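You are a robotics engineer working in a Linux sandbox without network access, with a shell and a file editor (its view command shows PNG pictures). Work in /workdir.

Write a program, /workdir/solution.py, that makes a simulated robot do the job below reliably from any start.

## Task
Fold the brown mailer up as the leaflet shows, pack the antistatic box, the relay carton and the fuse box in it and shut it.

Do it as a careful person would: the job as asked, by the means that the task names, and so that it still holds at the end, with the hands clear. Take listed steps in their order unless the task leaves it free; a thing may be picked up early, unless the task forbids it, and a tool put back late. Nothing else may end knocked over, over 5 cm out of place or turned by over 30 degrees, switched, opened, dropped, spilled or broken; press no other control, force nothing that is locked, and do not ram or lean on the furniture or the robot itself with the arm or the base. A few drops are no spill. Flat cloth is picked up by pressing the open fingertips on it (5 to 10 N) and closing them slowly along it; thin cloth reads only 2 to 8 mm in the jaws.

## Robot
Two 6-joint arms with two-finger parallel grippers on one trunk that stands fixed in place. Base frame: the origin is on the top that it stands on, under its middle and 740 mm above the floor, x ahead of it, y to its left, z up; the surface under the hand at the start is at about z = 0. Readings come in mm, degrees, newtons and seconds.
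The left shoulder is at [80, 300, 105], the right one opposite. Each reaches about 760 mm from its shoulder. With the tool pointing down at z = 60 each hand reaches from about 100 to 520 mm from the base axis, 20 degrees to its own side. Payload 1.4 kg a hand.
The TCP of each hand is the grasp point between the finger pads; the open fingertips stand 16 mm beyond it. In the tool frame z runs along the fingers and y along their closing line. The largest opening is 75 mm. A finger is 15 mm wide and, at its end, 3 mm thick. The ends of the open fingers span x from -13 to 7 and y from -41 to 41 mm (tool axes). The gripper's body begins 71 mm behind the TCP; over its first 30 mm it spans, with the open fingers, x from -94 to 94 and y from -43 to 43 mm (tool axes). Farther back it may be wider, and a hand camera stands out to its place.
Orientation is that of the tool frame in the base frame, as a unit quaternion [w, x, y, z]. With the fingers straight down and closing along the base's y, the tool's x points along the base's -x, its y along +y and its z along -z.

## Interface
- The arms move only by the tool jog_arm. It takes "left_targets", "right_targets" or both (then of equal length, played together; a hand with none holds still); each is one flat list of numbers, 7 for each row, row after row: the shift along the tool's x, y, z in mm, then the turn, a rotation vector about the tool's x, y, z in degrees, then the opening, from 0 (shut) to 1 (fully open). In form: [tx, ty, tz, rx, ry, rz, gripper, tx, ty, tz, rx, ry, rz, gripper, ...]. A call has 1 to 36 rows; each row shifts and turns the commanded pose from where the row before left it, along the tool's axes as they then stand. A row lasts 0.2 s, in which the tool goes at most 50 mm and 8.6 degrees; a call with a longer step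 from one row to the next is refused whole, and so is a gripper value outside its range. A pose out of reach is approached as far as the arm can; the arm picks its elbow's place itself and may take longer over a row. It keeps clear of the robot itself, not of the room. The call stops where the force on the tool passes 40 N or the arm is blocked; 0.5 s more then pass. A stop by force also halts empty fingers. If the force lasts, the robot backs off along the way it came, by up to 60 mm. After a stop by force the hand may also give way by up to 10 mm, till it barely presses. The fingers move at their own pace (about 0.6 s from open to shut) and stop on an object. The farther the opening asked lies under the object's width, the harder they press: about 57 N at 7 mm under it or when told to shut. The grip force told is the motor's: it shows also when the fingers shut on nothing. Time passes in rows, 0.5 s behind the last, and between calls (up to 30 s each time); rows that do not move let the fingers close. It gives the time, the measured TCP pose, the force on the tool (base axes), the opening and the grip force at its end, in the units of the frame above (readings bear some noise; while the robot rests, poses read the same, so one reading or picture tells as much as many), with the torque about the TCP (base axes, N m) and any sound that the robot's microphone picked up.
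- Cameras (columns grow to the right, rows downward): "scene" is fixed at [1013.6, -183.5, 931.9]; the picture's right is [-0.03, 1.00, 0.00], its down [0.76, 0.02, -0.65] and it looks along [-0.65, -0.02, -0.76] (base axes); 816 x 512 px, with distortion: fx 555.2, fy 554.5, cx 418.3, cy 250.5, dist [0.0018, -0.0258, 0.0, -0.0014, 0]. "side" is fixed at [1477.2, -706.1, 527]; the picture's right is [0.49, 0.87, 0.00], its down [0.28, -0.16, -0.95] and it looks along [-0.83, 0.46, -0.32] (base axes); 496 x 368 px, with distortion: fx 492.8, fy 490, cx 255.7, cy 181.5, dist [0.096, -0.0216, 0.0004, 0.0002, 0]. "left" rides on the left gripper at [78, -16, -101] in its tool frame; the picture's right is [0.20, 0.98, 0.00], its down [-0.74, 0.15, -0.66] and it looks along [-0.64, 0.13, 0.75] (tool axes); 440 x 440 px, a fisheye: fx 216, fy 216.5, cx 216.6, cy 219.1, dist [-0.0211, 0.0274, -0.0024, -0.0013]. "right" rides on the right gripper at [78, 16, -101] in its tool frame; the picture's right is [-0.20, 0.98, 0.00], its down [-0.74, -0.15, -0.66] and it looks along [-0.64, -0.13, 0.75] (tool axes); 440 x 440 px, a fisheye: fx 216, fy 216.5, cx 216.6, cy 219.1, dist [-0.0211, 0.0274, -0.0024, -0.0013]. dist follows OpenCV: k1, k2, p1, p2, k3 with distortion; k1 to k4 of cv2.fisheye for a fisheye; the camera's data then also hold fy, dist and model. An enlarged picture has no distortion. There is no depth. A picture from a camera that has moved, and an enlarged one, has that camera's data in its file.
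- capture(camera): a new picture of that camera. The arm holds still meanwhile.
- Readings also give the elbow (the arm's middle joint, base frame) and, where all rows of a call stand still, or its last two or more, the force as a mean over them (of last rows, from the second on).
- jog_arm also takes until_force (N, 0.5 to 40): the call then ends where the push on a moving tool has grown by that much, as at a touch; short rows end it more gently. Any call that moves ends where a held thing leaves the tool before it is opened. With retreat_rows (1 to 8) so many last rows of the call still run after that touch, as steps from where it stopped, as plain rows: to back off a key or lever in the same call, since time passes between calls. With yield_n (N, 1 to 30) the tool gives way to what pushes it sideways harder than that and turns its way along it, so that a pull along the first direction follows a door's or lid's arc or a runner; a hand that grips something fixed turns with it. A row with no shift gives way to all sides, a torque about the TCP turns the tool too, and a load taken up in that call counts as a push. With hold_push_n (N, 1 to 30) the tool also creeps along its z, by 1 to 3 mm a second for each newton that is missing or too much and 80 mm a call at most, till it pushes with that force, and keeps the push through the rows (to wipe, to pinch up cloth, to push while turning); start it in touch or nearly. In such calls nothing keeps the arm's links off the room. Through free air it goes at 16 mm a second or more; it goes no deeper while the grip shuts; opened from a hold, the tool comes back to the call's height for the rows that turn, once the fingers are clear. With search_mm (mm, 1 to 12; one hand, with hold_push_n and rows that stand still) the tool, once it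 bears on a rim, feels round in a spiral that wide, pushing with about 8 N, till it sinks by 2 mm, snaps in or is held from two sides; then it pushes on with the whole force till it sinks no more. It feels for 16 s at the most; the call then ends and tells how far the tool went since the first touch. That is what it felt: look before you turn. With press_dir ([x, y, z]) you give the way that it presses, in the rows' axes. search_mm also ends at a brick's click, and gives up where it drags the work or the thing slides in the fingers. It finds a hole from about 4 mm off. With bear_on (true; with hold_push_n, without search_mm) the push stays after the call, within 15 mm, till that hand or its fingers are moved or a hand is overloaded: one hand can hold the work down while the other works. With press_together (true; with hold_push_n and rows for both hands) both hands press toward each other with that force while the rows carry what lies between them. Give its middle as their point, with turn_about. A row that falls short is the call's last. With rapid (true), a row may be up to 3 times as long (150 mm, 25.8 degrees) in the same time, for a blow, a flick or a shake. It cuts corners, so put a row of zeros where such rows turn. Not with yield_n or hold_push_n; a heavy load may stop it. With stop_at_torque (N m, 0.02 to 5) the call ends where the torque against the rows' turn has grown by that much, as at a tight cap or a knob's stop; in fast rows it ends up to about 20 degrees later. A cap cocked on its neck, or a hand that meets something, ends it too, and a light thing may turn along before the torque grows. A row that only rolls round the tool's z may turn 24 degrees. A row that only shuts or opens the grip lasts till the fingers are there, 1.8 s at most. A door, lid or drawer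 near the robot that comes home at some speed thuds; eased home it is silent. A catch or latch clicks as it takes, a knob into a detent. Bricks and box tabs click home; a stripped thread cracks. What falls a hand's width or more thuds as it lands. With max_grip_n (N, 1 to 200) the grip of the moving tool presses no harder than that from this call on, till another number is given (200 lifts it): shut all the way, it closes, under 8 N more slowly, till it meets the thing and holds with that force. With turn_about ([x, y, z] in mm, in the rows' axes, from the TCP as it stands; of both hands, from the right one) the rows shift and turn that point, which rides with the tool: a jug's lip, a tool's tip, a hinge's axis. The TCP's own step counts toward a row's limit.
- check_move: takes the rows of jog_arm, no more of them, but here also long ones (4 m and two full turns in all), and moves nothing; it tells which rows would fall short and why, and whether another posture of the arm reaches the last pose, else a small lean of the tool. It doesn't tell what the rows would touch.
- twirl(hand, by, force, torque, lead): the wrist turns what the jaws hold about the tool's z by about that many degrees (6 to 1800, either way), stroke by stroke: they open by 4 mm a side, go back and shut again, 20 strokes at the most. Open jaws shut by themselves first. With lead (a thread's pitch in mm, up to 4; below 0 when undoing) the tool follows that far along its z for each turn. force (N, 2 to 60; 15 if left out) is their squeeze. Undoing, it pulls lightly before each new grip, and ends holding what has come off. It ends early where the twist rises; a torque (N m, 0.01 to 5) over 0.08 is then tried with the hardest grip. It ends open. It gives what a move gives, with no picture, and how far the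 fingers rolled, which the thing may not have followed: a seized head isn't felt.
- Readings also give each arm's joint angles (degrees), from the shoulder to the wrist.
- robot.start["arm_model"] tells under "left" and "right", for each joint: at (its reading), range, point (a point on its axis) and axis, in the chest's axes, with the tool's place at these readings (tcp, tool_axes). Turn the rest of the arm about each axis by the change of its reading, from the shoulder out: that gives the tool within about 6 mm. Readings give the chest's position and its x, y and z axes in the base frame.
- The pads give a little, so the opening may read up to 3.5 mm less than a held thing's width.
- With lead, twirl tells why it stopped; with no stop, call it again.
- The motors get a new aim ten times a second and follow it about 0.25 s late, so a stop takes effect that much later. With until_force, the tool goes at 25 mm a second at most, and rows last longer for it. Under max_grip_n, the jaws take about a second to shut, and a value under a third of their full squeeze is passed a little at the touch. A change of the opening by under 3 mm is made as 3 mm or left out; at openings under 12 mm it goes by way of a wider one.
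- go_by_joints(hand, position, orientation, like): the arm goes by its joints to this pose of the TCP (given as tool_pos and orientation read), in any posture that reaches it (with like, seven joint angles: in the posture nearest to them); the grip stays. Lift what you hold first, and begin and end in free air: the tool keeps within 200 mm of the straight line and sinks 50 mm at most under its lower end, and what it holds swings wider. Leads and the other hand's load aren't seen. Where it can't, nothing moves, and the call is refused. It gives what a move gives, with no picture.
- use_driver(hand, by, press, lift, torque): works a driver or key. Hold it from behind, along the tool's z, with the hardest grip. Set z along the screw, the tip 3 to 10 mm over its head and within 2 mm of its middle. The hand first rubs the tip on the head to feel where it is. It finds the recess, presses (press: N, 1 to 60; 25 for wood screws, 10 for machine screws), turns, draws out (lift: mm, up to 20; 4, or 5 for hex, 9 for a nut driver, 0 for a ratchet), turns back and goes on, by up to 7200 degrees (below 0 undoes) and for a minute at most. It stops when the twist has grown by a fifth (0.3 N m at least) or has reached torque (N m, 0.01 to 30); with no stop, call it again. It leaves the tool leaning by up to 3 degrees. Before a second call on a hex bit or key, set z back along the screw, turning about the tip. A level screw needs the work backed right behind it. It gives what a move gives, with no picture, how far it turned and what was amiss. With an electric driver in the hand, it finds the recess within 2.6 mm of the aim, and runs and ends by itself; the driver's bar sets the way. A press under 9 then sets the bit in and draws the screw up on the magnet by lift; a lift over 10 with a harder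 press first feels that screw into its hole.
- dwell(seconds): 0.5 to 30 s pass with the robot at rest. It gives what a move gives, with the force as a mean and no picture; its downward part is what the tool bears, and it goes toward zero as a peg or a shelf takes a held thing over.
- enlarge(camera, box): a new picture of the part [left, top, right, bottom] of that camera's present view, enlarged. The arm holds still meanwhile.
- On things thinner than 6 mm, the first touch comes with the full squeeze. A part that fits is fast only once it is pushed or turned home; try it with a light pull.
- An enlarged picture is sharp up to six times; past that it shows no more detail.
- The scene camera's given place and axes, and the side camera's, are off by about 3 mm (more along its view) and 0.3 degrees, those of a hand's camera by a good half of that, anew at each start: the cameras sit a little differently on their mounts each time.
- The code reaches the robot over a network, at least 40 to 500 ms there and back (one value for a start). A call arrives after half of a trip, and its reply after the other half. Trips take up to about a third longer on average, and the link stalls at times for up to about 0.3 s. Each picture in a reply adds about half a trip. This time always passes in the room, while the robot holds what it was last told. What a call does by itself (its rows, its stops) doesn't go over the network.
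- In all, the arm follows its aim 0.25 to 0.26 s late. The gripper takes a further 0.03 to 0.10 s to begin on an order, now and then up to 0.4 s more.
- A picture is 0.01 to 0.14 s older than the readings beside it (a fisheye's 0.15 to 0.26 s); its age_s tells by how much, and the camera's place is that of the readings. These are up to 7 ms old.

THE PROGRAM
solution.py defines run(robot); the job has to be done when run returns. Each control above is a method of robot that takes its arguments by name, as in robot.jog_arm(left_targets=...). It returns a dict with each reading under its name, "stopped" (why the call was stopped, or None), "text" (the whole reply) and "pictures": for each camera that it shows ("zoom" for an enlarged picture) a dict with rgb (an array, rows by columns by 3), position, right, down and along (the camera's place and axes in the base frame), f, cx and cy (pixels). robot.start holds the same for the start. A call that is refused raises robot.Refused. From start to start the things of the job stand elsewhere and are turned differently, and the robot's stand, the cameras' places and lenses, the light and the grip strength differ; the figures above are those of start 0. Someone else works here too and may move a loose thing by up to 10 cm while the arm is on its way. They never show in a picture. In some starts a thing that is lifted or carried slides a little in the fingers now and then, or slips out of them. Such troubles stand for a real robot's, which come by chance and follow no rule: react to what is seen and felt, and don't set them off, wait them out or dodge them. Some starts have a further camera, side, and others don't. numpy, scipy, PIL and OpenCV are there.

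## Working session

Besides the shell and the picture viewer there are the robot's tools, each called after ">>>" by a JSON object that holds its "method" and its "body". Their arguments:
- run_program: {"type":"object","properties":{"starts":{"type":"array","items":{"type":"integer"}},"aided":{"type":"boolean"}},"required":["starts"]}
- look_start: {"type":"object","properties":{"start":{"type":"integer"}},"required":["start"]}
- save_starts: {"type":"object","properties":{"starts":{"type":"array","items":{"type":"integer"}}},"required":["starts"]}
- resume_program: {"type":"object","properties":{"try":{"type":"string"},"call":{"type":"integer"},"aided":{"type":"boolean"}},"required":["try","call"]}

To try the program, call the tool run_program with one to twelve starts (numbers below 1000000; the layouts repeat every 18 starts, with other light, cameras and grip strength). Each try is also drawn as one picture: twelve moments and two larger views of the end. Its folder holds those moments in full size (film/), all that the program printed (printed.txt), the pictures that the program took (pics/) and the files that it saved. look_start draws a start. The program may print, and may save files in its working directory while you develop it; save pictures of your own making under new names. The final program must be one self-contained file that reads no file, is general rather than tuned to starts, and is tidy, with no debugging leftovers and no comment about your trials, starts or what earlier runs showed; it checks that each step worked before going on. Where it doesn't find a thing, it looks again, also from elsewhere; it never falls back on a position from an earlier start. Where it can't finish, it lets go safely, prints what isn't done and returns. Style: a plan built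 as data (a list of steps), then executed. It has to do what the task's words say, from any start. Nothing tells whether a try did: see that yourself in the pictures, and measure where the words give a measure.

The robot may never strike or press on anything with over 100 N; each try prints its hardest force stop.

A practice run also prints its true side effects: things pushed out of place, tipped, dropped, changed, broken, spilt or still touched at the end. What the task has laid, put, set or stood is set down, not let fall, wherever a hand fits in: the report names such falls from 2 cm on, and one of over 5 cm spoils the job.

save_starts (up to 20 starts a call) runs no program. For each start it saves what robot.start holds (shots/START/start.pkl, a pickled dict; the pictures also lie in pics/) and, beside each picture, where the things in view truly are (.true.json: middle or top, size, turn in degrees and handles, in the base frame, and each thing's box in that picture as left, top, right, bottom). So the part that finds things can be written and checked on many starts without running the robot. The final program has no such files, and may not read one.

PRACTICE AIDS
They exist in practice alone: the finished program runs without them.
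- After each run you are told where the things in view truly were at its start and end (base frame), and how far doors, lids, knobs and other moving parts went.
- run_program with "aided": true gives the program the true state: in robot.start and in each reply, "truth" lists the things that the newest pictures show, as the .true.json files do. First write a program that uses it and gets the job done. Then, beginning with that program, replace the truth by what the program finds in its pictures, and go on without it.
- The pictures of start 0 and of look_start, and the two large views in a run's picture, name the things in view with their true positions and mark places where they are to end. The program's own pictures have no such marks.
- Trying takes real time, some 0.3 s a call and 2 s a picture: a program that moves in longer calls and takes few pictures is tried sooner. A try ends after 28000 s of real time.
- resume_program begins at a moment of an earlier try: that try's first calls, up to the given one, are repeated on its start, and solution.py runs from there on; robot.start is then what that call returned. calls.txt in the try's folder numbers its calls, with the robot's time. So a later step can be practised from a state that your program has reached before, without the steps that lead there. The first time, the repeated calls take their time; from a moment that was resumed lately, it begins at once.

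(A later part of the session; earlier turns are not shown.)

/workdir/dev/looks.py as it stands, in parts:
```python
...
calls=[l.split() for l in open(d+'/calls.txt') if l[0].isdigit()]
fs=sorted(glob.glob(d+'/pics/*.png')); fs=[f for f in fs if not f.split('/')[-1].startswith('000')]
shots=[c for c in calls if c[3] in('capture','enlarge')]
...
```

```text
truly, parts that move: brown mailer front wall turns from 90 (shut) to 0 (open) degrees: 0 at the start, 0 to 145.5 on the way, 89.3 at the end; brown mailer right front ear turns from 90 (shut) to 0 (open) degrees: -0 at the start, -24.3 to 152.7 on the way, 89.6 at the end; brown mailer left front ear turns from 90 (shut) to 0 (open) degrees: -0 at the start, -24.3 to 160.4 on the way, 89.6 at the end; brown mailer right outer wall turns from 90 (shut) to 0 (open) degrees: 0 at the start, -3.1 to 90.4 on the way, 89.6 at the end; brown mailer left outer wall turns from 90 (shut) to 0 (open) degrees: 0 at the start, -0.1 to 90.4 on the way, 89.6 at the end; brown mailer right wall top turns from 90 (shut) to 0 (open) degrees: 0 at the start, -1 to 98.3 on the way, 93.7 at the end; brown mailer left wall top turns from 90 (shut) to 0 (open) degrees: 0 at the start, -1.7 to 98.1 on the way, 92.6 at the end; brown mailer back wall turns from 90 (shut) to 0 (open) degrees: -0 at the start, -0.1 to 92.3 on the way, 91 at the end

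start 116: the program ran to its end; ended at 1069 s after 611 calls; force stops 0; side effects: none; picture: runs/074_start116/film.png
truly, at the start (base frame, mm): brown mailer middle [223.0, 63.0, 2.0], turned 151.0 degrees; antistatic box middle [576.0, -244.0, 9.0], turned 97.0 degrees; brown mailer inside top [221.0, 60.0, 3.0], turned 151.0 degrees; relay carton middle [347.0, -275.0, 9.0], turned 178.0 degrees; fuse box middle [465.0, -422.0, 9.0], turned 119.0 degrees; brown mailer front wall middle [271.0, 151.0, 2.0], turned to 0.0 degrees (shut 90.0, open 0.0); brown mailer left lid wing middle [233.0, -172.0, 2.0], turned to 0.0 degrees (shut 90.0, open 0.0); brown mailer left front ear middle [389.0, 85.0, 2.0], turned to -0.0 degrees (shut 90.0, open 0.0); brown mailer left back ear middle [293.0, -89.0, 2.0], turned to 0.0 degrees (shut 90.0, open 0.0); brown mailer right front ear middle [153.0, 215.0, 2.0], turned to -0.0 degrees (shut 90.0, open 0.0); brown mailer left inner wall middle [412.0, -42.0, 2.0], turned to 0.0 degrees (shut 90.0, open 0.0); brown mailer left wall top middle [380.0, -24.0, 2.0], turned to 0.0 degrees (shut 90.0, open 0.0); brown mailer left outer wall middle [347.0, -6.0, 2.0], turned to 0.0 degrees (shut 90.0, open 0.0); brown mailer lid middle [126.0, -112.0, 2.0], turned to -0.0 degrees (shut 90.0, open 0.0); brown mailer tuck flap middle [80.0, -195.0, 2.0], turned to -0.0 degrees (shut 90.0, open 0.0); brown mailer right outer wall middle [98.0, 132.0, 2.0], turned to 0.0 degrees (shut 90.0, open 0.0)
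truly, at the end (base frame, mm): brown mailer middle [352.0, -36.0, 2.0], turned 92.0 degrees; antistatic box middle [324.0, -65.0, 12.0], turned -90.0 degrees; brown mailer inside top [348.0, -36.0, 3.0], turned 92.0 degrees; relay carton middle [379.0, 5.0, 12.0], turned -88.0 degrees; fuse box middle [383.0, -85.0, 12.0], turned -87.0 degrees; brown mailer left wall top middle [355.0, -141.0, 69.0], turned to 93.8 degrees (shut 90.0, open 0.0); brown mailer right wall top middle [349.0, 70.0, 70.0], turned to 89.6 degrees (shut 90.0, open 0.0); brown mailer left outer wall middle [355.0, -144.0, 36.0], turned to 89.6 degrees (shut 90.0, open 0.0); brown mailer right outer wall middle [349.0, 73.0, 36.0], turned to 89.6 degrees (shut 90.0, open 0.0); brown mailer left front ear middle [392.0, -140.0, 35.0], turned to 89.6 degrees (shut 90.0, open 0.0); brown mailer right front ear middle [386.0, 70.0, 35.0], turned to 89.6 degrees (shut 90.0, open 0.0); brown mailer left lid wing middle [355.0, -132.0, 42.0], turned to 91.2 degrees (shut 90.0, open 0.0); brown mailer left inner wall middle [355.0, -137.0, 36.0], turned to 85.6 degrees (shut 90.0, open 0.0); brown mailer right lid wing middle [350.0, 59.0, 42.0], turned to 94.8 degrees (shut 90.0, open 0.0); brown mailer right inner wall middle [349.0, 66.0, 36.0], turned to 89.8 degrees (shut 90.0, open 0.0); brown mailer left back ear middle [319.0, -142.0, 34.0], turned to 89.6 degrees (shut 90.0, open 0.0)
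truly, parts that move: brown mailer front wall turns from 90 (shut) to 0 (open) degrees: 0 at the start, 0 to 159.9 on the way, 89.3 at the end; brown mailer left lid wing turns from 90 (shut) to 0 (open) degrees: 0 at the start, -2.3 to 168.7 on the way, 91.2 at the end; brown mailer left front ear turns from 90 (shut) to 0 (open) degrees: -0 at the start, -73.2 to 150.6 on the way, 89.6 at the end; brown mailer left back ear turns from 90 (shut) to 0 (open) degrees: 0 at the start, -75.9 to 161.1 on the way, 89.6 at the end; brown mailer right front ear turns from 90 (shut) to 0 (open) degrees: -0 at the start, -73.2 to 152.4 on the way, 89.6 at the end; brown mailer left inner wall turns from 90 (shut) to 0 (open) degrees: 0 at the start, -0.1 to 116.8 on the way, 85.6 at the end; brown mailer left wall top turns from 90 (shut) to 0 (open) degrees: 0 at the start, -1.4 to 98.9 on the way, 93.8 at the end; brown mailer left outer wall turns from 90 (shut) to 0 (open) degrees: 0 at the start, -2.9 to 90.4 on the way, 89.6 at the end
```

```bash
cd /workdir; cp solution.py dev/solution_074.py; for d in runs/074_start*; do echo "== $d: $(cat $d/printed.txt | tr '\n' '|')"; done; ls runs/074_start105 runs/074_start105/film
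```

```text
== runs/074_start105: 
== runs/074_start106: 
== runs/074_start107: 
== runs/074_start108: pack the relay carton: the relay carton is not in the fingers|
== runs/074_start109: 
== runs/074_start110: 
== runs/074_start111: set the things aside: the antistatic box is not in the fingers|
== runs/074_start112: 
== runs/074_start113: 
== runs/074_start114: 
== runs/074_start115: 
== runs/074_start116: 
runs/074_start105:
calls.txt
film
film.png
pics
printed.txt
solution.py

runs/074_start105/film:
00_0s.png
01_38s.png
02_77s.png
03_131s.png
04_186s.png
05_274s.png
06_425s.png
07_557s.png
08_692s.png
09_854s.png
10_1003s.png
11_1178s.png
```

View /workdir/runs/074_start116/film.png

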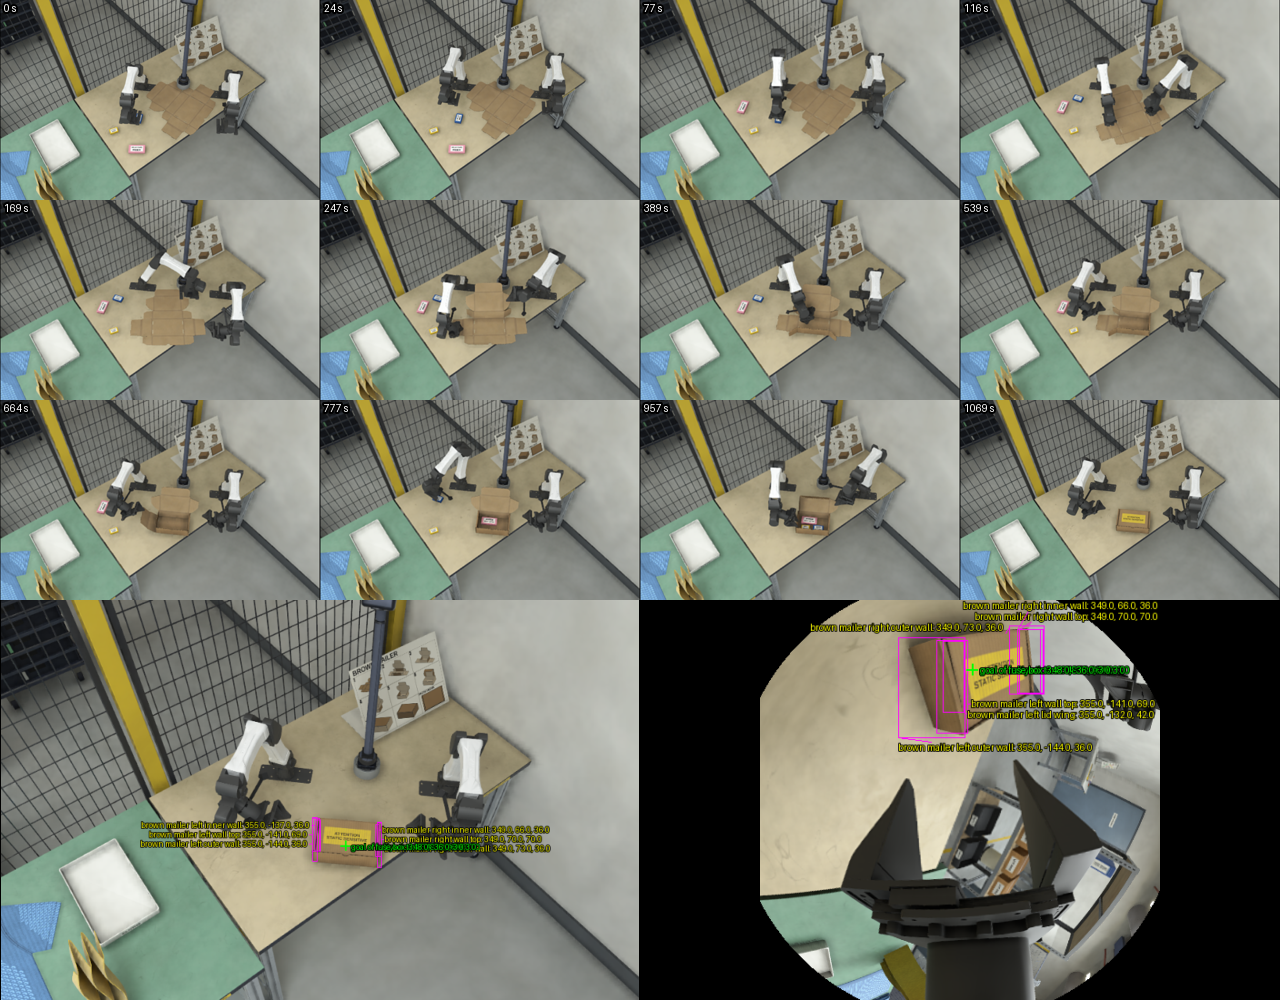

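```bash
cd /workdir; ls runs/074_start105/pics | tail -8; cat > dev/t93.py <<'E'
import sys,glob,json,numpy as np,cv2
tiles=[]
for d in sorted(glob.glob('runs/'+sys.argv[1])):
    fs=sorted(glob.glob(d+'/pics/*.png'))
    row=[]
    for f in fs[-2:]:
        im=cv2.imread(f); h,w=im.shape[:2]; s=300/h
        im=cv2.resize(im,(int(w*s),300),interpolation=cv2.INTER_AREA)
        t=np.zeros((300,330,3),np.uint8); w2=min(330,im.shape[1]); x0=(im.shape[1]-w2)//2
        t[:,:w2]=im[:,x0:x0+w2]
        cv2.putText(t,d[-3:]+' '+f.split('/')[-1],(4,14),0,0.45,(0,255,255),1)
        row.append(t)
    tiles.append(np.hstack(row))
while len(tiles)%3: tiles.append(np.zeros_like(tiles[0]))
cv2.imwrite('out/ends.png',np.vstack([np.hstack(tiles[i:i+3]) for i in range(0,len(tiles),3)]))
E
python3 dev/t93.py '074_start*'; tail -5 runs/074_start105/calls.txt | cut -c1-200
```

```text
706_left.json
706_left.png
707_right.json
707_right.png
708_zoom.json
708_zoom.png
709_zoom.json
709_zoom.png
652 1177.0 s jog_arm
653 1177.2 s capture
654 1177.5 s capture
655 1177.8 s enlarge
656 1178.1 s enlarge
```

View /workdir/out/ends.png

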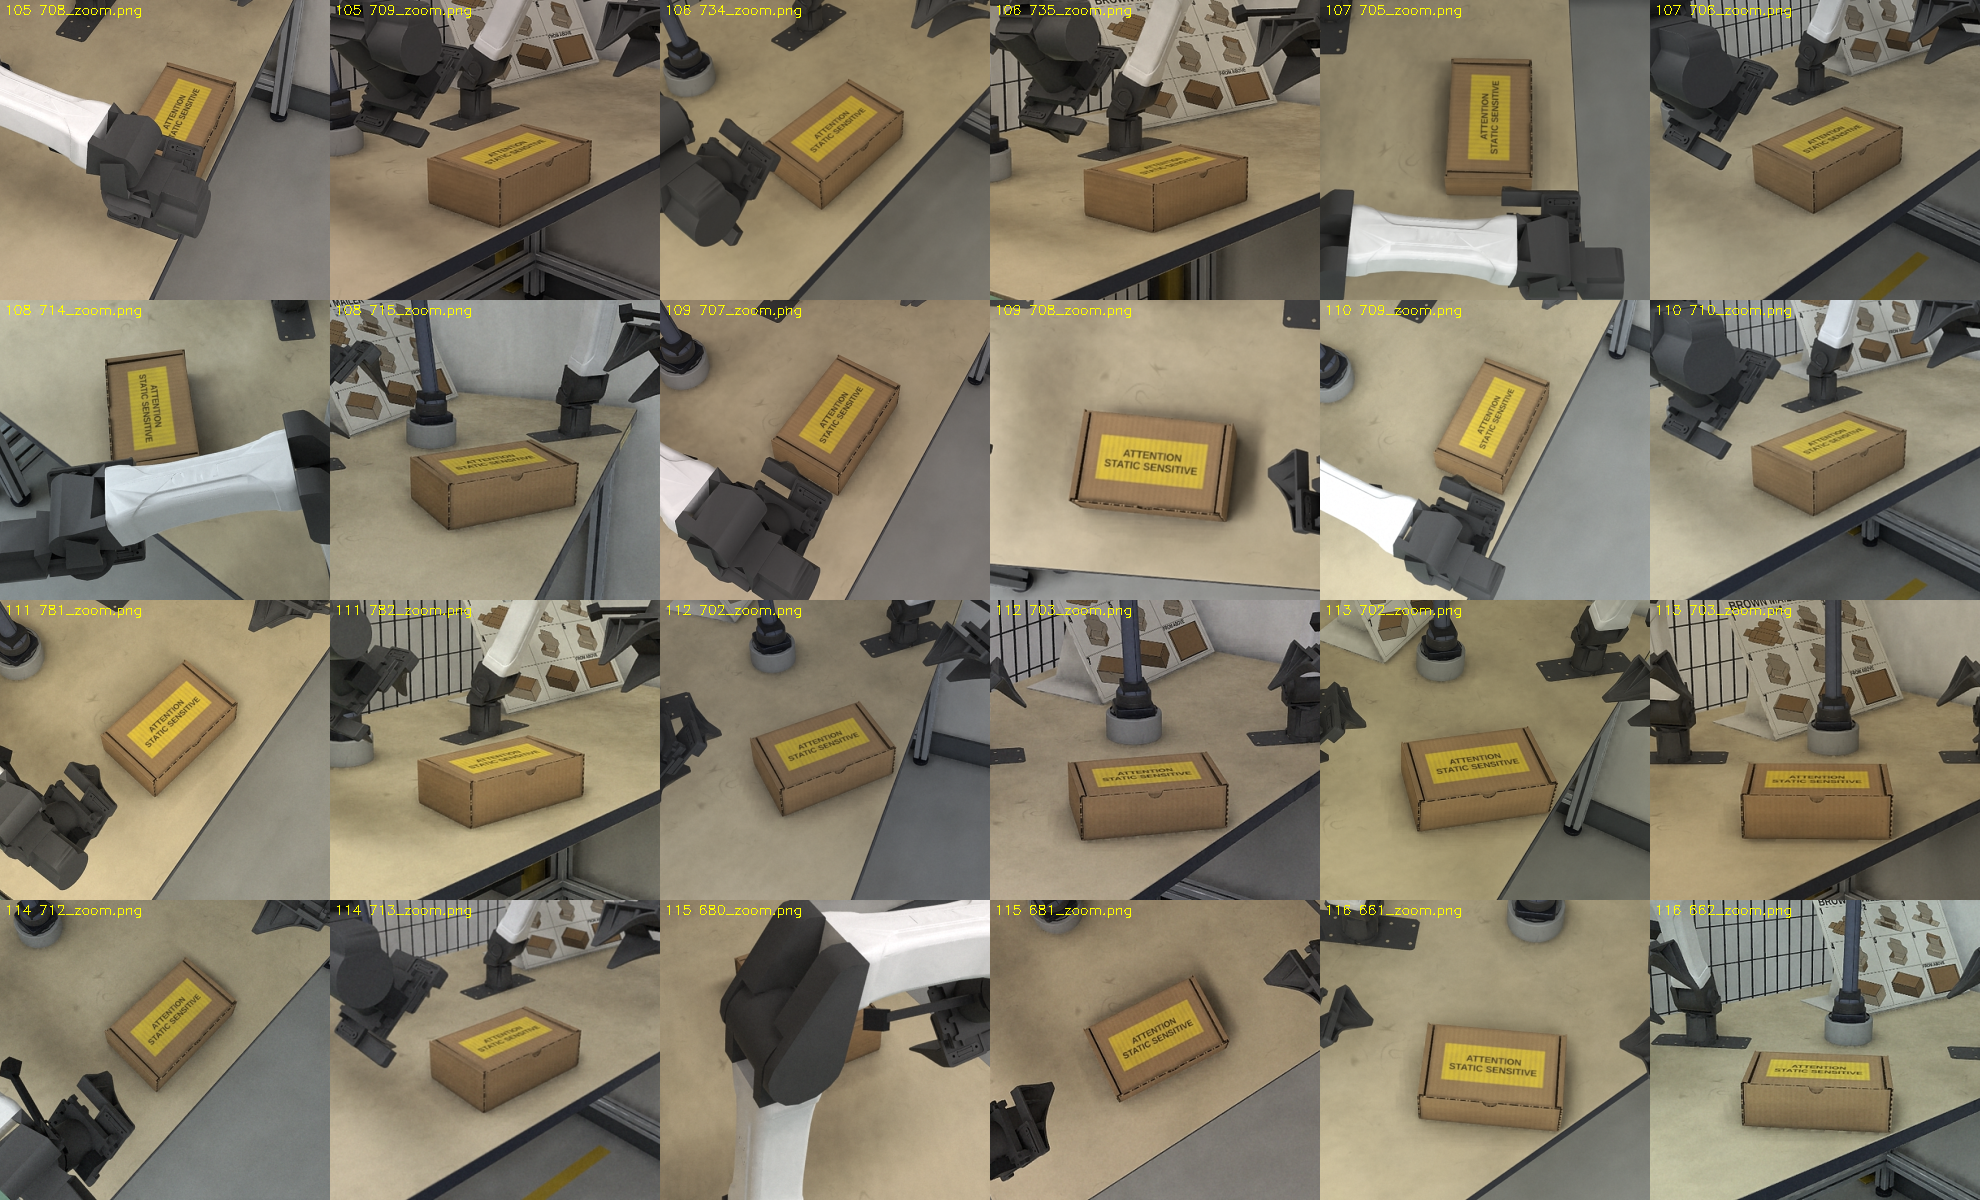

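```bash
cd /workdir; sed -n 420,930p solution.py
```

```text
        self.given = self.T = pose(picture["position"], np.c_[picture["right"], picture["down"], picture["along"]])
        self.log = np.log(cv2.GaussianBlur(picture["rgb"].astype(np.float32), (0, 0), 0.7) + 4)
        self.tint = self.log[..., [0, 2]] - self.log[..., [1]]
        self.size = np.array(self.log.shape[1::-1])

    def project(self, P, T=None):
        T, lens = self.T if T is None else T, self.lens
        x, y, z = np.moveaxis((np.asarray(P, float) - T[:3, 3]) @ T[:3, :3], -1, 0)
        if lens.get("model") == "fisheye":
            r, k = np.hypot(x, y) + 1e-9, lens["dist"]
            a = np.arctan2(r, z)
            u, v = np.array([x, y]) / r * a * (1 + k[0] * a ** 2 + k[1] * a ** 4 + k[2] * a ** 6 + k[3] * a ** 8)
        else:
            u, v = np.clip(np.array([x, y]) / np.maximum(z, 1e-3), -1.8, 1.8)
            if lens.get("model") == "radial":
                k, r = lens["dist"], np.minimum(u * u + v * v, 2.5)
                g = 1 + k[0] * r + k[1] * r ** 2 + k[4] * r ** 3
                u, v = u * g + 2 * k[2] * u * v + k[3] * (r + 2 * u * u), v * g + k[2] * (r + 2 * v * v) + 2 * k[3] * u * v
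        return np.stack([lens["f"] * u + lens["cx"], lens.get("fy", lens["f"]) * v + lens["cy"]], -1)

    def holds(self, pixels, margin=0):
        circle = self.lens.get("model") != "fisheye" or np.linalg.norm(pixels - (self.lens["cx"], self.lens["cy"]), axis=-1) < 232 - margin
        return ((pixels >= margin) & (pixels <= self.size - 1 - margin)).all(-1) & circle

    def scale(self, P):
        """Pixels per millimetre at P."""
        return self.lens["f"] / np.linalg.norm(P - self.T[:3, 3], axis=-1)


def sample(image, pixels):
    pixels = np.asarray(pixels, np.float32)
    grid = pixels if pixels.ndim == 3 else pixels[None]
    values = cv2.remap(image, grid[..., 0].copy(), grid[..., 1].copy(), cv2.INTER_LINEAR, borderMode=cv2.BORDER_REPLICATE)
    return values if pixels.ndim == 3 else values[0]


CELL = 4.0                                   # mm per cell of the map of the table top
CORNER = np.array([-400.0, -900.0])
CELLS = lifted(np.mgrid[0:325, 0:450].reshape(2, -1).T * CELL + CORNER).reshape(325, 450, 3)


def cover(outlines):
    """The map's cells that the outlines cover."""
    mask = np.zeros(CELLS.shape[:2], np.uint8)
    for outline in outlines:
        cv2.fillPoly(mask, [np.round((outline[:, :2] - CORNER)[:, ::-1] / CELL * 16).astype(np.int32)], 1, shift=4)
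    return mask


def from_above(view, image, z=0):
    pixels = view.project(CELLS + z * UP)
    return sample(image, pixels), view.holds(pixels)


def table_tint(view, M=None):
    """The table's tint in this picture: of two common tints that lie the card's tint apart (on the blank M, if given)."""
    tint, seen = from_above(view, cv2.blur(view.tint, (3, 3)))
    table = card = np.hypot(CELLS[..., 0] - 250, CELLS[..., 1]) < 550
    if M is not None:
        card = cover([apply(M, lifted(BLANK))]) > 0
        table = ~card & (cv2.dilate(card.astype(np.uint8), np.ones((41, 41))) > 0)
    bins = np.arange(-0.7, 0.5, 0.01)
    table, card = (cv2.GaussianBlur(np.histogram2d(*(tint[seen & where] - d).T, (bins, bins))[0], (0, 0), 1.5)
                   for where, d in ((table, 0), (card, CARD_TINT)))
    return bins[list(np.unravel_index(np.argmax(table * card), table.shape))] + 0.005


def card_and_table(view):
    """Masks of what looks like card and of what looks like table."""
    tint = cv2.blur(view.tint, (3, 3)) - view.table
    to_card, to_table = np.linalg.norm(tint - CARD_TINT, axis=-1), np.linalg.norm(tint, axis=-1)
    return (to_card < np.minimum(to_table, 0.09)), (to_table < np.minimum(to_card, 0.07))


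def find_table(views, M):
    """The corners of the least rectangle round what the views show of the table on which the blank M lies."""
    mask = 0
    for view in views:
        table, seen = from_above(view, card_and_table(view)[1].astype(np.float32))
        table = cv2.morphologyEx(((table > 0.5) & seen).astype(np.uint8), cv2.MORPH_OPEN, np.ones((7, 7)))
        if view.camera in HANDS:             # trusted only close by
            table = cv2.erode(table, np.ones((5, 5))) * (np.linalg.norm((CELLS - view.T[:3, 3])[..., :2], axis=-1) < 300)
        mask = mask | table
    _, labels, stats, _ = cv2.connectedComponentsWithStats(mask)
    large, blank = np.isin(labels, 1 + np.flatnonzero(stats[1:, cv2.CC_STAT_AREA] > 500)), cover([apply(M, lifted(BLANK))])
    _, labels = cv2.connectedComponents(cv2.dilate(large | blank, np.ones((41, 41))))
    cells = CELLS[large & (labels == labels[blank > 0].max())][:, :2].astype(np.float32)
    return cv2.boxPoints(cv2.minAreaRect(cells)) if len(cells) else None


def front_part(table, margin):
    """The table less a margin along its rear edges, behind which the room may stand close."""
    corners = np.array(table, float)
    for i in range(4):
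        out = unit((table[i] + table[i - 1]) / 2 - table.mean(0))
        corners[[i, i - 1]] -= margin * out * (out[0] < -0.3)
    return corners


def find_blank(views):
    """The pose of the flat blank whose outline best parts card from table, and the share of it that is seen."""
    votes = 0
    for view in views:
        card, table = card_and_table(view)
        vote, seen = from_above(view, card.astype(np.float32) - table)
        votes = votes + vote * seen
    votes, best = np.clip(votes, -1, 1).astype(np.float32), (0, None)
    for yaw in range(0, 360, 3):
        outline = apply(place(0, 0, yaw), lifted(BLANK))[:, 1::-1] / CELL + 95
        inside = cv2.fillPoly(np.zeros((191, 191), np.float32), [np.round(outline * 16).astype(np.int32)], 1, shift=4)
        scores = cv2.filter2D(votes, -1, 2 * inside - cv2.dilate(inside, np.ones((13, 13))), borderType=cv2.BORDER_CONSTANT)
        cell = np.unravel_index(np.argmax(scores), scores.shape)
        if scores[cell] / inside.sum() > best[0]:
            best = (scores[cell] / inside.sum(), place(*CELLS[cell][:2], yaw))
    return best[1], best[0]


def find_item(view, item, table, z=0, near=None):
    """The pose of an item lying at height z, and the misfit (mm) of its outline; None if it isn't seen."""
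    tint = view.tint - view.table
    share = tint @ item.tint / (item.tint @ item.tint)
    stray = np.abs(tint @ [-item.tint[1], item.tint[0]]) / (item.tint @ item.tint)
    share = share * (stray < 0.15 + 0.2 * share)
    above, seen = from_above(view, (share > 0.5).astype(np.float32), z + item.size[2])
    allowed = seen * cover([table])
    if near is not None:
        allowed *= np.linalg.norm(CELLS[..., :2] - near[:2], axis=-1) < 160
    radius, ring = np.hypot(*item.size[:2]) / 2, np.zeros((61, 61), np.float32)
    cv2.circle(ring, (30, 30), int(radius / CELL) + 12, -1, -1)
    cv2.circle(ring, (30, 30), int(radius / CELL) + 2, 1, -1)
    scores = cv2.filter2D(above * seen, -1, ring) * cv2.erode(allowed, np.ones((7, 7)))
    cell = np.unravel_index(np.argmax(scores), scores.shape)
    if scores[cell] * CELL ** 2 < 0.08 * item.size[0] * item.size[1]:
        return None
    centre, reach = CELLS[cell] + z * UP, radius + 25
    around = view.project([centre + (reach * cos(a), reach * sin(a), h) for a in range(0, 360, 30) for h in (0, 18)])
    share = share * cv2.fillPoly(np.zeros(share.shape, np.uint8), [cv2.convexHull(np.round(around).astype(np.int32))], 1)
    if share.max() <= 0.5:
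        return None
    fits = []
    for paler in (0,) if z else (0, 0.15, 0.25, 0.34):       # glare pales the top; but on card, pale yellow can't be told apart
        _, labels = cv2.connectedComponents((share > 0.5 - paler).astype(np.uint8))
        areas = np.bincount(labels[share > 0.5])
        T, misfit = fit_box(view, item, centre, np.argwhere(np.isin(labels, np.flatnonzero(areas > 0.1 * areas.max())))[:, ::-1], 0.3 - 2 * paler)
        fits.append((misfit + 3 * paler, T, misfit))
    return min(fits, key=lambda fit: fit[0])[1:]


def fit_box(view, item, centre, pixels, border):
    """The pose near `centre` in which the item's outline best wraps the pixels, and the misfit (mm)."""
    ways = np.array([(cos(a), sin(a)) for a in range(0, 360, 10)])
    extent, scale = (pixels @ ways.T).max(0) + border, view.scale(centre)
    posed = lambda x: pose(centre[2] * UP) @ place(*x)
    misfit = lambda x: ((view.project(apply(posed(x), item.corners)) @ ways.T).max(0) - extent) / scale
    fit = min((least_squares(misfit, [*centre[:2], yaw], max_nfev=20) for yaw in (0, 45, 90, 135)), key=lambda f: f.cost)
    return posed(fit.x), np.sqrt(np.mean(fit.fun ** 2))


RIM, RIM_NORMALS = along(BLANK, 6)


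def match_blank(view, T, reach):
    """Points of the flat blank's rim, as camera T (mailer frame) sees it, with the nearest step from card to table."""
    faces_camera = ((T[:2, 3] - RIM) * RIM_NORMALS).sum(1) > 0
    points = lifted(RIM, np.where(faces_camera, 0, 3))
    pixels = view.project(points, T)
    side = view.project(points + lifted(RIM_NORMALS[:, ::-1] * (-1, 1)), T) - pixels
    side /= np.linalg.norm(side, axis=1, keepdims=True) + 1e-9
    out = side[:, ::-1] * (1, -1)
    out *= np.sign(((view.project(points + lifted(RIM_NORMALS), T) - pixels) * out).sum(1, keepdims=True))
    steps = np.arange(-reach - 4, reach + 4.1, 0.5)
    lines = pixels[:, None] + steps[:, None] * out[:, None]
    log = np.mean([sample(view.log, lines + k * side[:, None]) for k in (-2, 0, 2)], axis=0)
    tint = log[..., [0, 2]] - log[..., [1]] - view.table
    card = tint @ CARD_TINT / (CARD_TINT @ CARD_TINT)
    slope = lambda a: gaussian_filter1d(a, 2, axis=1, order=1) * 2
    strength = (np.clip(slope(log[..., 1]), -0.05, 0.2) - 0.6 * slope(card))[:, 8:-8]
    strength *= (card[:, 2:-14] > 0.55) & (np.linalg.norm(tint[:, 16:], axis=-1) < 0.09)
    best, each = np.clip(strength.argmax(1), 1, strength.shape[1] - 2), np.arange(len(points))
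    before, peak, after = (strength[each, best + k] for k in (-1, 0, 1))
    shift = steps[8 + best] + 0.25 * np.clip((before - after) / (before - 2 * peak + after - 1e-9), -2, 2)
    good = (peak > 0.06) & (peak >= np.maximum(before, after)) & view.holds(pixels, 6)
    return points[good], (pixels + shift[:, None] * out)[good], out[good]


def nudge(x):
    return pose(x[:3], rot(x[3:]))


def sight_blank(view, M, doubt):
    """The camera's pose in the frame of the flat blank and its covariance, from a guess `doubt` degrees off."""
    card, table = card_and_table(view)
    votes, guess = card.astype(np.float32) - table, inv(M) @ view.T
    inner, outer = lifted(RIM - 7 * RIM_NORMALS), lifted(RIM + 7 * RIM_NORMALS)

    def agreement(T):
        a, b = view.project(inner, T), view.project(outer, T)
        return np.sum(np.maximum(sample(votes, a), 0) * np.maximum(-sample(votes, b), 0) * view.holds(a))

    turns = np.linspace(-doubt, doubt, 13)
    guess = max((guess @ pose(R=rot([a, b, c])) for a in turns for b in turns for c in turns[2:-2:2]), key=agreement)
    x, prior = np.zeros(6), np.array([15, 15, 15, 4, 4, 4])
    for reach in (12, 9, 6, 4, 3, 3):
        points, pixels, out = match_blank(view, guess @ nudge(x), reach)
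        if len(points) < 50:
            return None
        misfit = lambda x: np.r_[((view.project(points, guess @ nudge(x)) - pixels) * out).sum(1), x / prior]
        fit = least_squares(misfit, x, loss="cauchy", f_scale=max(0.6, reach / 5), max_nfev=12)
        x = fit.x
    if np.sum(np.abs(fit.fun[:-6]) < 1) < 50:
        return None
    return guess @ nudge(x), 9 * np.linalg.inv(fit.jac.T @ fit.jac)


class Eyes:
    """The cameras, and what has been learnt of their true places and of the arms' true joint angles."""

    def __init__(self, rig):
        self.rig, self.pictures = rig, rig.robot.start["pictures"]
        self.fixed = [c for c in ("scene", "side") if c in self.pictures]
        self.errors = {c: np.zeros(12 if c in HANDS else 6) for c in (*HANDS, *self.fixed)}
        self.tints, self.sightings, self.blanks = {c: [] for c in self.errors}, [], []

    def true_place(self, view, error):
        if view.camera in HANDS:
            arm, (q, tool) = self.rig.arm[view.camera], view.posture
            return arm.fk(q + error[6:]) @ inv(arm.fk(q)) @ view.given @ nudge(error[:6])
        p = self.pictures[view.camera]
        given = pose(p["position"], np.c_[p["right"], p["down"], p["along"]])
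        return given @ nudge(error) @ inv(given) @ view.given

    def view(self, camera, picture):
        view = View(picture, camera)
        if camera in HANDS:
            view.posture = (self.rig.arm[camera].q, self.rig.arm[camera].measured)
        view.T = self.true_place(view, self.errors[camera])
        view.table = np.median(self.tints[camera], axis=0) if self.tints[camera] else table_tint(view)
        return view

    def capture(self, camera):
        return self.view(camera, self.rig.robot.capture(camera=camera)["pictures"][camera])

    def enlarge(self, camera, points):
        """An enlarged view of a fixed camera that takes in the given points; None if it doesn't see them."""
        whole = self.view(camera, self.pictures[camera])
        pixels = whole.project(points)
        low, high = np.maximum(pixels.min(0) - 6, 0), np.minimum(pixels.max(0) + 6, whole.size)
        if (high - low).min() < 24:
            return None
        reply = self.rig.robot.enlarge(camera=camera, box=[int(v) for v in (*low, *high)])
        return self.view(camera, reply["pictures"]["zoom"])

    def calibrate(self, views, M):
        """Fit cameras, joint offsets and the blank's pose to these views of it and to the earlier ones."""
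        self.blanks.append([*M[:2, 3], heading(M)])
        for view in views:
            view.table = table_tint(view, M)
            sighting = sight_blank(view, M, 2 if view.camera in self.fixed else 8)
            if sighting:
                self.tints[view.camera].append(view.table)
                slack = np.diag([0.7, 0.7, 0.7, 0.2, 0.2, 0.2]) * (view.camera in HANDS)
                weights = np.linalg.cholesky(np.linalg.inv(sighting[1] + slack ** 2)).T
                self.sightings.append((view, len(self.blanks) - 1, sighting[0], weights))
        spread = np.concatenate([[1.5] * 3 + [0.2] * 3 + [0.8, 0.8, 0.8, 2.5, 2.5, 3] if c in HANDS else [3, 3, 8, 0.3, 0.3, 0.3]
                                 for c in self.errors])
        cuts = np.cumsum([len(e) for e in self.errors.values()])

        def misfit(x):
            *errors, blanks = np.split(x, cuts)
            errors, rows = dict(zip(self.errors, errors)), [x[:len(spread)] / spread]
            for view, blank, T, weights in self.sightings:
                D = inv(place(*blanks[3 * blank:3 * blank + 3]) @ T) @ self.true_place(view, errors[view.camera])
                rows.append(weights @ np.r_[D[:3, 3], rotvec(D[:3, :3])])
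            return np.concatenate(rows)

        fit = least_squares(misfit, np.concatenate([*self.errors.values(), *self.blanks]), loss="soft_l1", f_scale=2, max_nfev=25)
        *errors, blanks = np.split(fit.x, cuts)
        self.errors, self.blanks = dict(zip(self.errors, errors)), list(blanks.reshape(-1, 3))
        for h in HANDS:
            self.rig.arm[h].correct(self.errors[h][6:])
        for view in views:
            view.T = self.true_place(view, self.errors[view.camera])
            view.table = np.median(self.tints[view.camera] or [view.table], axis=0)
        return place(*self.blanks[-1])


# ---------------------------------------------------------------- following the mailer as it is folded

CREASES = [name for name in PANELS if name != "base"]
SWING = {"front": (0, 130), "back": (0, 130), "lid": (-60, 100), "tuck": (-30, 110), "outer": (0, 110), "inner": (-12, 100),
         "front ear": (-80, 140), "back ear": (-80, 140), "wing": (-30, 130)}
DOUBLED = {"top": 84, "inner": 95, "front ear": 90, "back ear": 90}      # the creases in a side wall that is folded double
SCANNED = [crease for crease in CREASES if crease.rstrip("+-") in SWING]


def build_edges():
    """Points along every panel's edges (panel, place, way out), and every panel as a set of half planes."""
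    owners, points, normals, planes = [], [], [], np.zeros((len(PANELS), 12, 3))
    for i, (*_, outline) in enumerate(PANELS.values()):
        outline = outline[::int(np.sign(cv2.contourArea(outline.astype(np.float32), True)))]
        p, n = along(outline, 8)
        owners, points, normals = owners + [i] * len(p), points + list(p), normals + list(n)
        hull = cv2.convexHull(outline.astype(np.float32))[:, 0]
        for k, (a, b) in enumerate(zip(hull, np.roll(hull, -1, 0))):
            out = unit((b - a)[::-1] * (1, -1))
            planes[i, k] = *out, -out @ a
    return np.array(owners), lifted(np.array(points), 1.5), lifted(np.array(normals)), planes


def hangs_on(panel, crease):
    return panel == crease or (panel != "base" and hangs_on(PANELS[panel][0], crease))


OWNER, SPOT, OUT, HALF_PLANES = build_edges()
MOVES = {crease: np.array([hangs_on(panel, crease) for panel in PANELS])[OWNER] for crease in PANELS}


def frames(angles):
    return np.array([frame(panel, angles) for panel in PANELS])


def first_hit(F, eye, points):
    """How far (mm) the first panel on the line of sight through each point lies behind it; below 0 before it."""
    rays, origins = (points - eye) @ F[:, :3, :3], np.einsum("pi,pij->pj", eye - F[:, :3, 3], F[:, :3, :3])
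    share = (1.5 - origins[:, 2:]) / (rays[..., 2] + 1e-9)
    hits = origins[:, None, :2] + share[..., None] * rays[..., :2]
    inside = (HALF_PLANES[..., :2] @ hits.transpose(0, 2, 1) + HALF_PLANES[..., 2:]).max(1) <= 0
    share = np.where(inside & (share > 0), share, np.inf)
    first = share.argmin(0), np.arange(len(points))
    return (share[first] - 1) * (np.abs(rays[..., 2][first]) + 1e-9)


class Contour:
    """Those of the chosen edge points that stand out from what is behind them, for a view from T (mailer frame)."""

    def __init__(self, view, T, F, chosen):
        self.view, self.T = view, T
        index, eye = np.flatnonzero(chosen), self.T[:3, 3]
        R = F[OWNER[index], :3, :3]
        middle = np.einsum("nij,nj->ni", R, SPOT[index]) + F[OWNER[index], :3, 3]
        out, face = np.einsum("nij,nj->ni", R, OUT[index]), R[..., 2]
        across = np.cross(np.cross(face, out), middle - eye)
        across *= (np.sign((across * out).sum(1)) / (np.linalg.norm(across, axis=1) + 1e-9))[:, None]
        points = middle + 1.5 * np.sign((across * face).sum(1, keepdims=True)) * face
        beside, upon = first_hit(F, eye, np.r_[points + 2 * across, middle - out]).reshape(2, -1)
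        keep = (beside > 6) & (upon > -1) & view.holds(view.project(points, self.T), 6)
        self.index, self.points, self.across, self.open = index[keep], points[keep], across[keep], np.isinf(beside[keep])
        self.broad = (across * out).sum(1)[keep] > 0.15

    def profile(self, offsets):
        """What the picture shows at these distances (mm) outside each point."""
        pixels = self.view.project(self.points[:, None] + np.array(offsets)[:, None] * self.across[:, None], self.T)
        return (sample(image, pixels) for image in self.view.maps)

    def support(self):
        """For each point, how much the picture speaks for an edge there (up to 1) or against it (down to -1)."""
        if not len(self.points):
            return np.zeros(0)
        shade, card, table = self.profile((-6.0, -3.0, 3.0, 6.0))
        step = np.linalg.norm(np.diff(shade, axis=1), axis=-1) @ (-1, 1, -1)
        return self.broad * (card[:, 1] * np.where(self.open, 1 - 1.7 * card[:, 2], np.clip(14 * step - 0.4, -0.5, 0.8)) - table[:, 1])

    def match(self, reach):
        """For each point, how far outside it (mm) the picture's edge lies, and whether there is one."""
        if not len(self.points):
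            return np.zeros(0), np.zeros(0, bool)
        steps = np.arange(-reach - 3, reach + 3.1, 0.5)
        shade, card, _ = self.profile(steps)
        strength = np.linalg.norm(gaussian_filter1d(shade, 2, axis=1, order=1), axis=-1)
        strength = strength[:, 6:-6] - 0.5 * (strength[:, :-12] + strength[:, 12:])
        peaks = (strength >= np.roll(strength, 1, 1)) & (strength >= np.roll(strength, -1, 1)) & (strength > 0.005)
        peaks &= (card[:, :-12] > 0.5) & ((card[:, 12:] < 0.5) == self.open[:, None])
        worth = peaks * np.minimum(strength, 0.02) * (1 - 0.7 * np.abs(steps[6:-6]) / reach)
        return steps[6 + worth.argmax(1)], worth.max(1) > 0


def is_rolled(angles, side):
    """Whether a side wall stands folded double; no other stays upright."""
    return angles["outer" + side] > 72


def is_hidden(angles, crease):
    return crease[:-1] in DOUBLED and is_rolled(angles, crease[-1])


def bent(angles, changes):
    """The angles with some changed, and with what follows from that for the hidden creases."""
    angles = {**angles, **changes}
    return {c: DOUBLED[c[:-1]] if is_hidden(angles, c) else angle for c, angle in angles.items()}


class Fit:
    """The mailer's pose and creases, and small corrections of the cameras' places, fitted to a set of views."""

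    def __init__(self, eyes, views, M, angles):
        self.eyes, self.views, self.M, self.angles = eyes, views, M, dict(angles)
        self.errors = {view.camera: np.zeros(6) for view in views}
        self.places = [view.T for view in views]

    def contours(self, angles, chosen):
        F = frames(angles)
        return [Contour(view, inv(self.M) @ T, F, chosen) for view, T in zip(self.views, self.places)]

    def support(self, angles, crease="base"):
        return np.concatenate([c.support() for c in self.contours(angles, MOVES[crease])])

    def find_pose(self, chosen, reach, step):
        """Try poses within `reach` mm for the one at which the chosen edges best part card from the rest."""
        shifts, turns = np.arange(-reach, reach + 1, step), np.arange(-reach, reach + 1, step) / 3
        grid = lifted(np.stack(np.meshgrid(shifts, shifts), -1).reshape(-1, 2))
        scores = np.zeros((len(turns), len(grid))) - 0.02 * (np.linalg.norm(grid, axis=1) + 3 * np.abs(turns)[:, None])
        for c in self.contours(self.angles, chosen):
            points, across = c.points[c.open][::2], c.across[c.open][::2]
            for score, turn in zip(scores, turns if len(points) else ()):
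                inside, outside = (c.view.project((points + s * 0.6 * step * across) @ rot([0, 0, turn]).T + grid[:, None], c.T) for s in (-1, 1))
                score += (sample(c.view.maps[1], inside) * (1 - sample(c.view.maps[1], outside)) * c.view.holds(outside)).sum(1)
        turn, shift = np.unravel_index(np.argmax(scores), scores.shape)
        self.M = self.M @ place(*grid[shift, :2], turns[turn])

    def scan(self, angles, crease):
        """The angles with this crease where the views best support the panels that hang on it."""
        if is_hidden(angles, crease):
            return bent(angles, {})
        low, high = SWING[crease.rstrip("+-")]
        top = lambda a: {"top" + crease[-1]: max(a - 18, 0)} if crease.startswith("inner") else {}      # it bends along with the inner wall
        tries = [bent(angles, {crease: a, **top(a)}) for a in np.arange(low, high + 1, 4.0)] + [angles]
        return max(tries, key=lambda a: self.support(a, crease).sum() + 3 * (a is angles))

    def refine(self, loose, reaches):
        """Least squares on the edges' offsets; every unknown is a screw motion of the edge points."""
        start, moved = self.angles, np.zeros(3)
        spread = np.r_[30, 30, 10, [15 if c in loose else 2.5 for c in CREASES],
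                       np.concatenate([(0.25, 0.25, 0.3, 0.8, 0.8, 0.8) if v.camera in HANDS else (0.08, 0.08, 0.08, 1, 1, 2) for v in self.views])]
        for reach in reaches:
            F, rows, offsets = frames(self.angles), [], []
            hinges = [(F[i + 1, :3, :3] @ (PANELS[c][2][1], -PANELS[c][2][0], 0), apply(F[i + 1], (*PANELS[c][1], 1.5))) for i, c in enumerate(CREASES)]
            for k, c in enumerate(self.contours(self.angles, MOVES["base"])):
                offset, found = c.match(reach)
                turning = lambda axis, p: np.radians((np.cross(axis, c.points - p) * c.across).sum(1))
                J = np.zeros((len(offset), len(spread)))
                J[:, :3 + len(CREASES)] = np.transpose([*c.across.T[:2], turning(UP, 0), *[turning(*hinge) * MOVES[crease][c.index] for hinge, crease in zip(hinges, CREASES)]])
                if c.view.camera in HANDS:
                    _, P, A = self.eyes.rig.arm[c.view.camera].chain(c.view.posture[0] + self.eyes.errors[c.view.camera][6:])
                    camera = [turning(a, p) for a, p in zip(A @ self.M[:3, :3], apply(inv(self.M), P))]
                else:
                    camera = [turning(a, c.T[:3, 3]) for a in c.T[:3, :3].T] + [c.across @ a for a in c.T[:3, :3].T]
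                J[:, 3 + len(CREASES) + 6 * k:][:, :6] = -np.transpose(camera)
                rows, offsets = rows + [J[found]], offsets + [offset[found]]
            J, offsets, x = np.vstack(rows), np.concatenate(offsets), np.zeros(len(spread))
            so_far = np.r_[moved, [self.angles[c] - start[c] for c in CREASES], np.concatenate(list(self.errors.values()))]
            for scale in (reach, reach / 3, max(reach / 6, 0.8)):
                weights = 0.3 / (1 + ((offsets - J @ x) / scale) ** 2)
                information = (J.T * weights) @ J + np.diag(spread ** -2.0)
                x = np.linalg.solve(information, (J.T * weights) @ offsets - so_far / spread ** 2)
            moved, self.M = moved + x[:3], self.M @ place(*x[:3])
            self.angles = bent(self.angles, {c: self.angles[c] + d for c, d in zip(CREASES, x[3:])})
            for k, (view, d) in enumerate(zip(self.views, x[3 + len(CREASES):].reshape(-1, 6))):
                error = self.errors[view.camera] = self.errors[view.camera] + d
                self.places[k] = (self.eyes.true_place(view, self.eyes.errors[view.camera] + np.r_[np.zeros(6), error])
                                  if view.camera in HANDS else view.T @ nudge(np.roll(error, 3)))

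    def solve(self, expected, doubtful, search):
        """Scan the `doubtful` creases, both as they were and as `expected`, then any other that doesn't fit."""
        if search:
            steady = MOVES["base"] & ~np.any([MOVES[c] for c in doubtful], axis=0)
            self.find_pose(steady, 96, 12)
            self.find_pose(steady, 12, 4)
        guesses, loose = [self.angles] + [bent(self.angles, expected)] * bool(expected), set(doubtful)
        for crease in filter(loose.__contains__, SCANNED):
            guesses = [self.scan(angles, crease) for angles in guesses]
        self.angles = max(guesses, key=lambda angles: self.support(angles).sum())
        self.refine(loose, (9, 6, 4))
        for crease in SCANNED:
            support = self.support(self.angles, crease)
            if support.sum() < 0.4 * np.abs(support).sum() - 1:
                self.angles = self.scan(self.angles, crease)
                loose.add(crease)
        self.refine(loose, (5, 3, 3))
        support = self.support(self.angles)
        self.worth, self.share = support.sum(), support.sum() / (np.abs(support).sum() + 30)
        return self


def track(eyes, views, M, angles, expected):
    """The best fit to the views, from the mailer's last known state and the angles that the last step aimed at."""
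    for view in views:
        tint = cv2.blur(view.tint, (3, 3)) - view.table
        share = tint @ CARD_TINT / (CARD_TINT @ CARD_TINT)
        card = (share > 0.55) & (share < 4) & (np.abs(tint @ unit(CARD_TINT[::-1] * (-1, 1))) < 0.04 + 0.025 * share)
        table = ~card & (np.linalg.norm(tint, axis=-1) < 0.055)
        view.maps = [m.astype(np.float32) for m in (np.dstack([view.log[..., 1], 1.5 * view.tint]), card, table)]
    best = Fit(eyes, views, M, angles).solve(expected, expected, True)
    flaps = [c for c in CREASES if c[-1] in "+-"]
    for doubtful, search in (({*flaps, *expected}, True), (CREASES, False)):
        if best.share < 0.72:
            best = max(best, Fit(eyes, views, M, angles).solve(expected, doubtful, search), key=lambda fit: fit.worth)
    return best


# ---------------------------------------------------------------- a hand at the mailer

EDGE = np.array([7.0, 0.0, 16.0])            # the corner of the fingertips on the camera's side


def finger(side, opening, x=1.5):
    """The tip of one finger, in tool axes."""
    return np.array([x, side * (opening / 2 + 1.5), 16.0])


def between(x, keys):
    """Interpolate a table {x: values}."""
```

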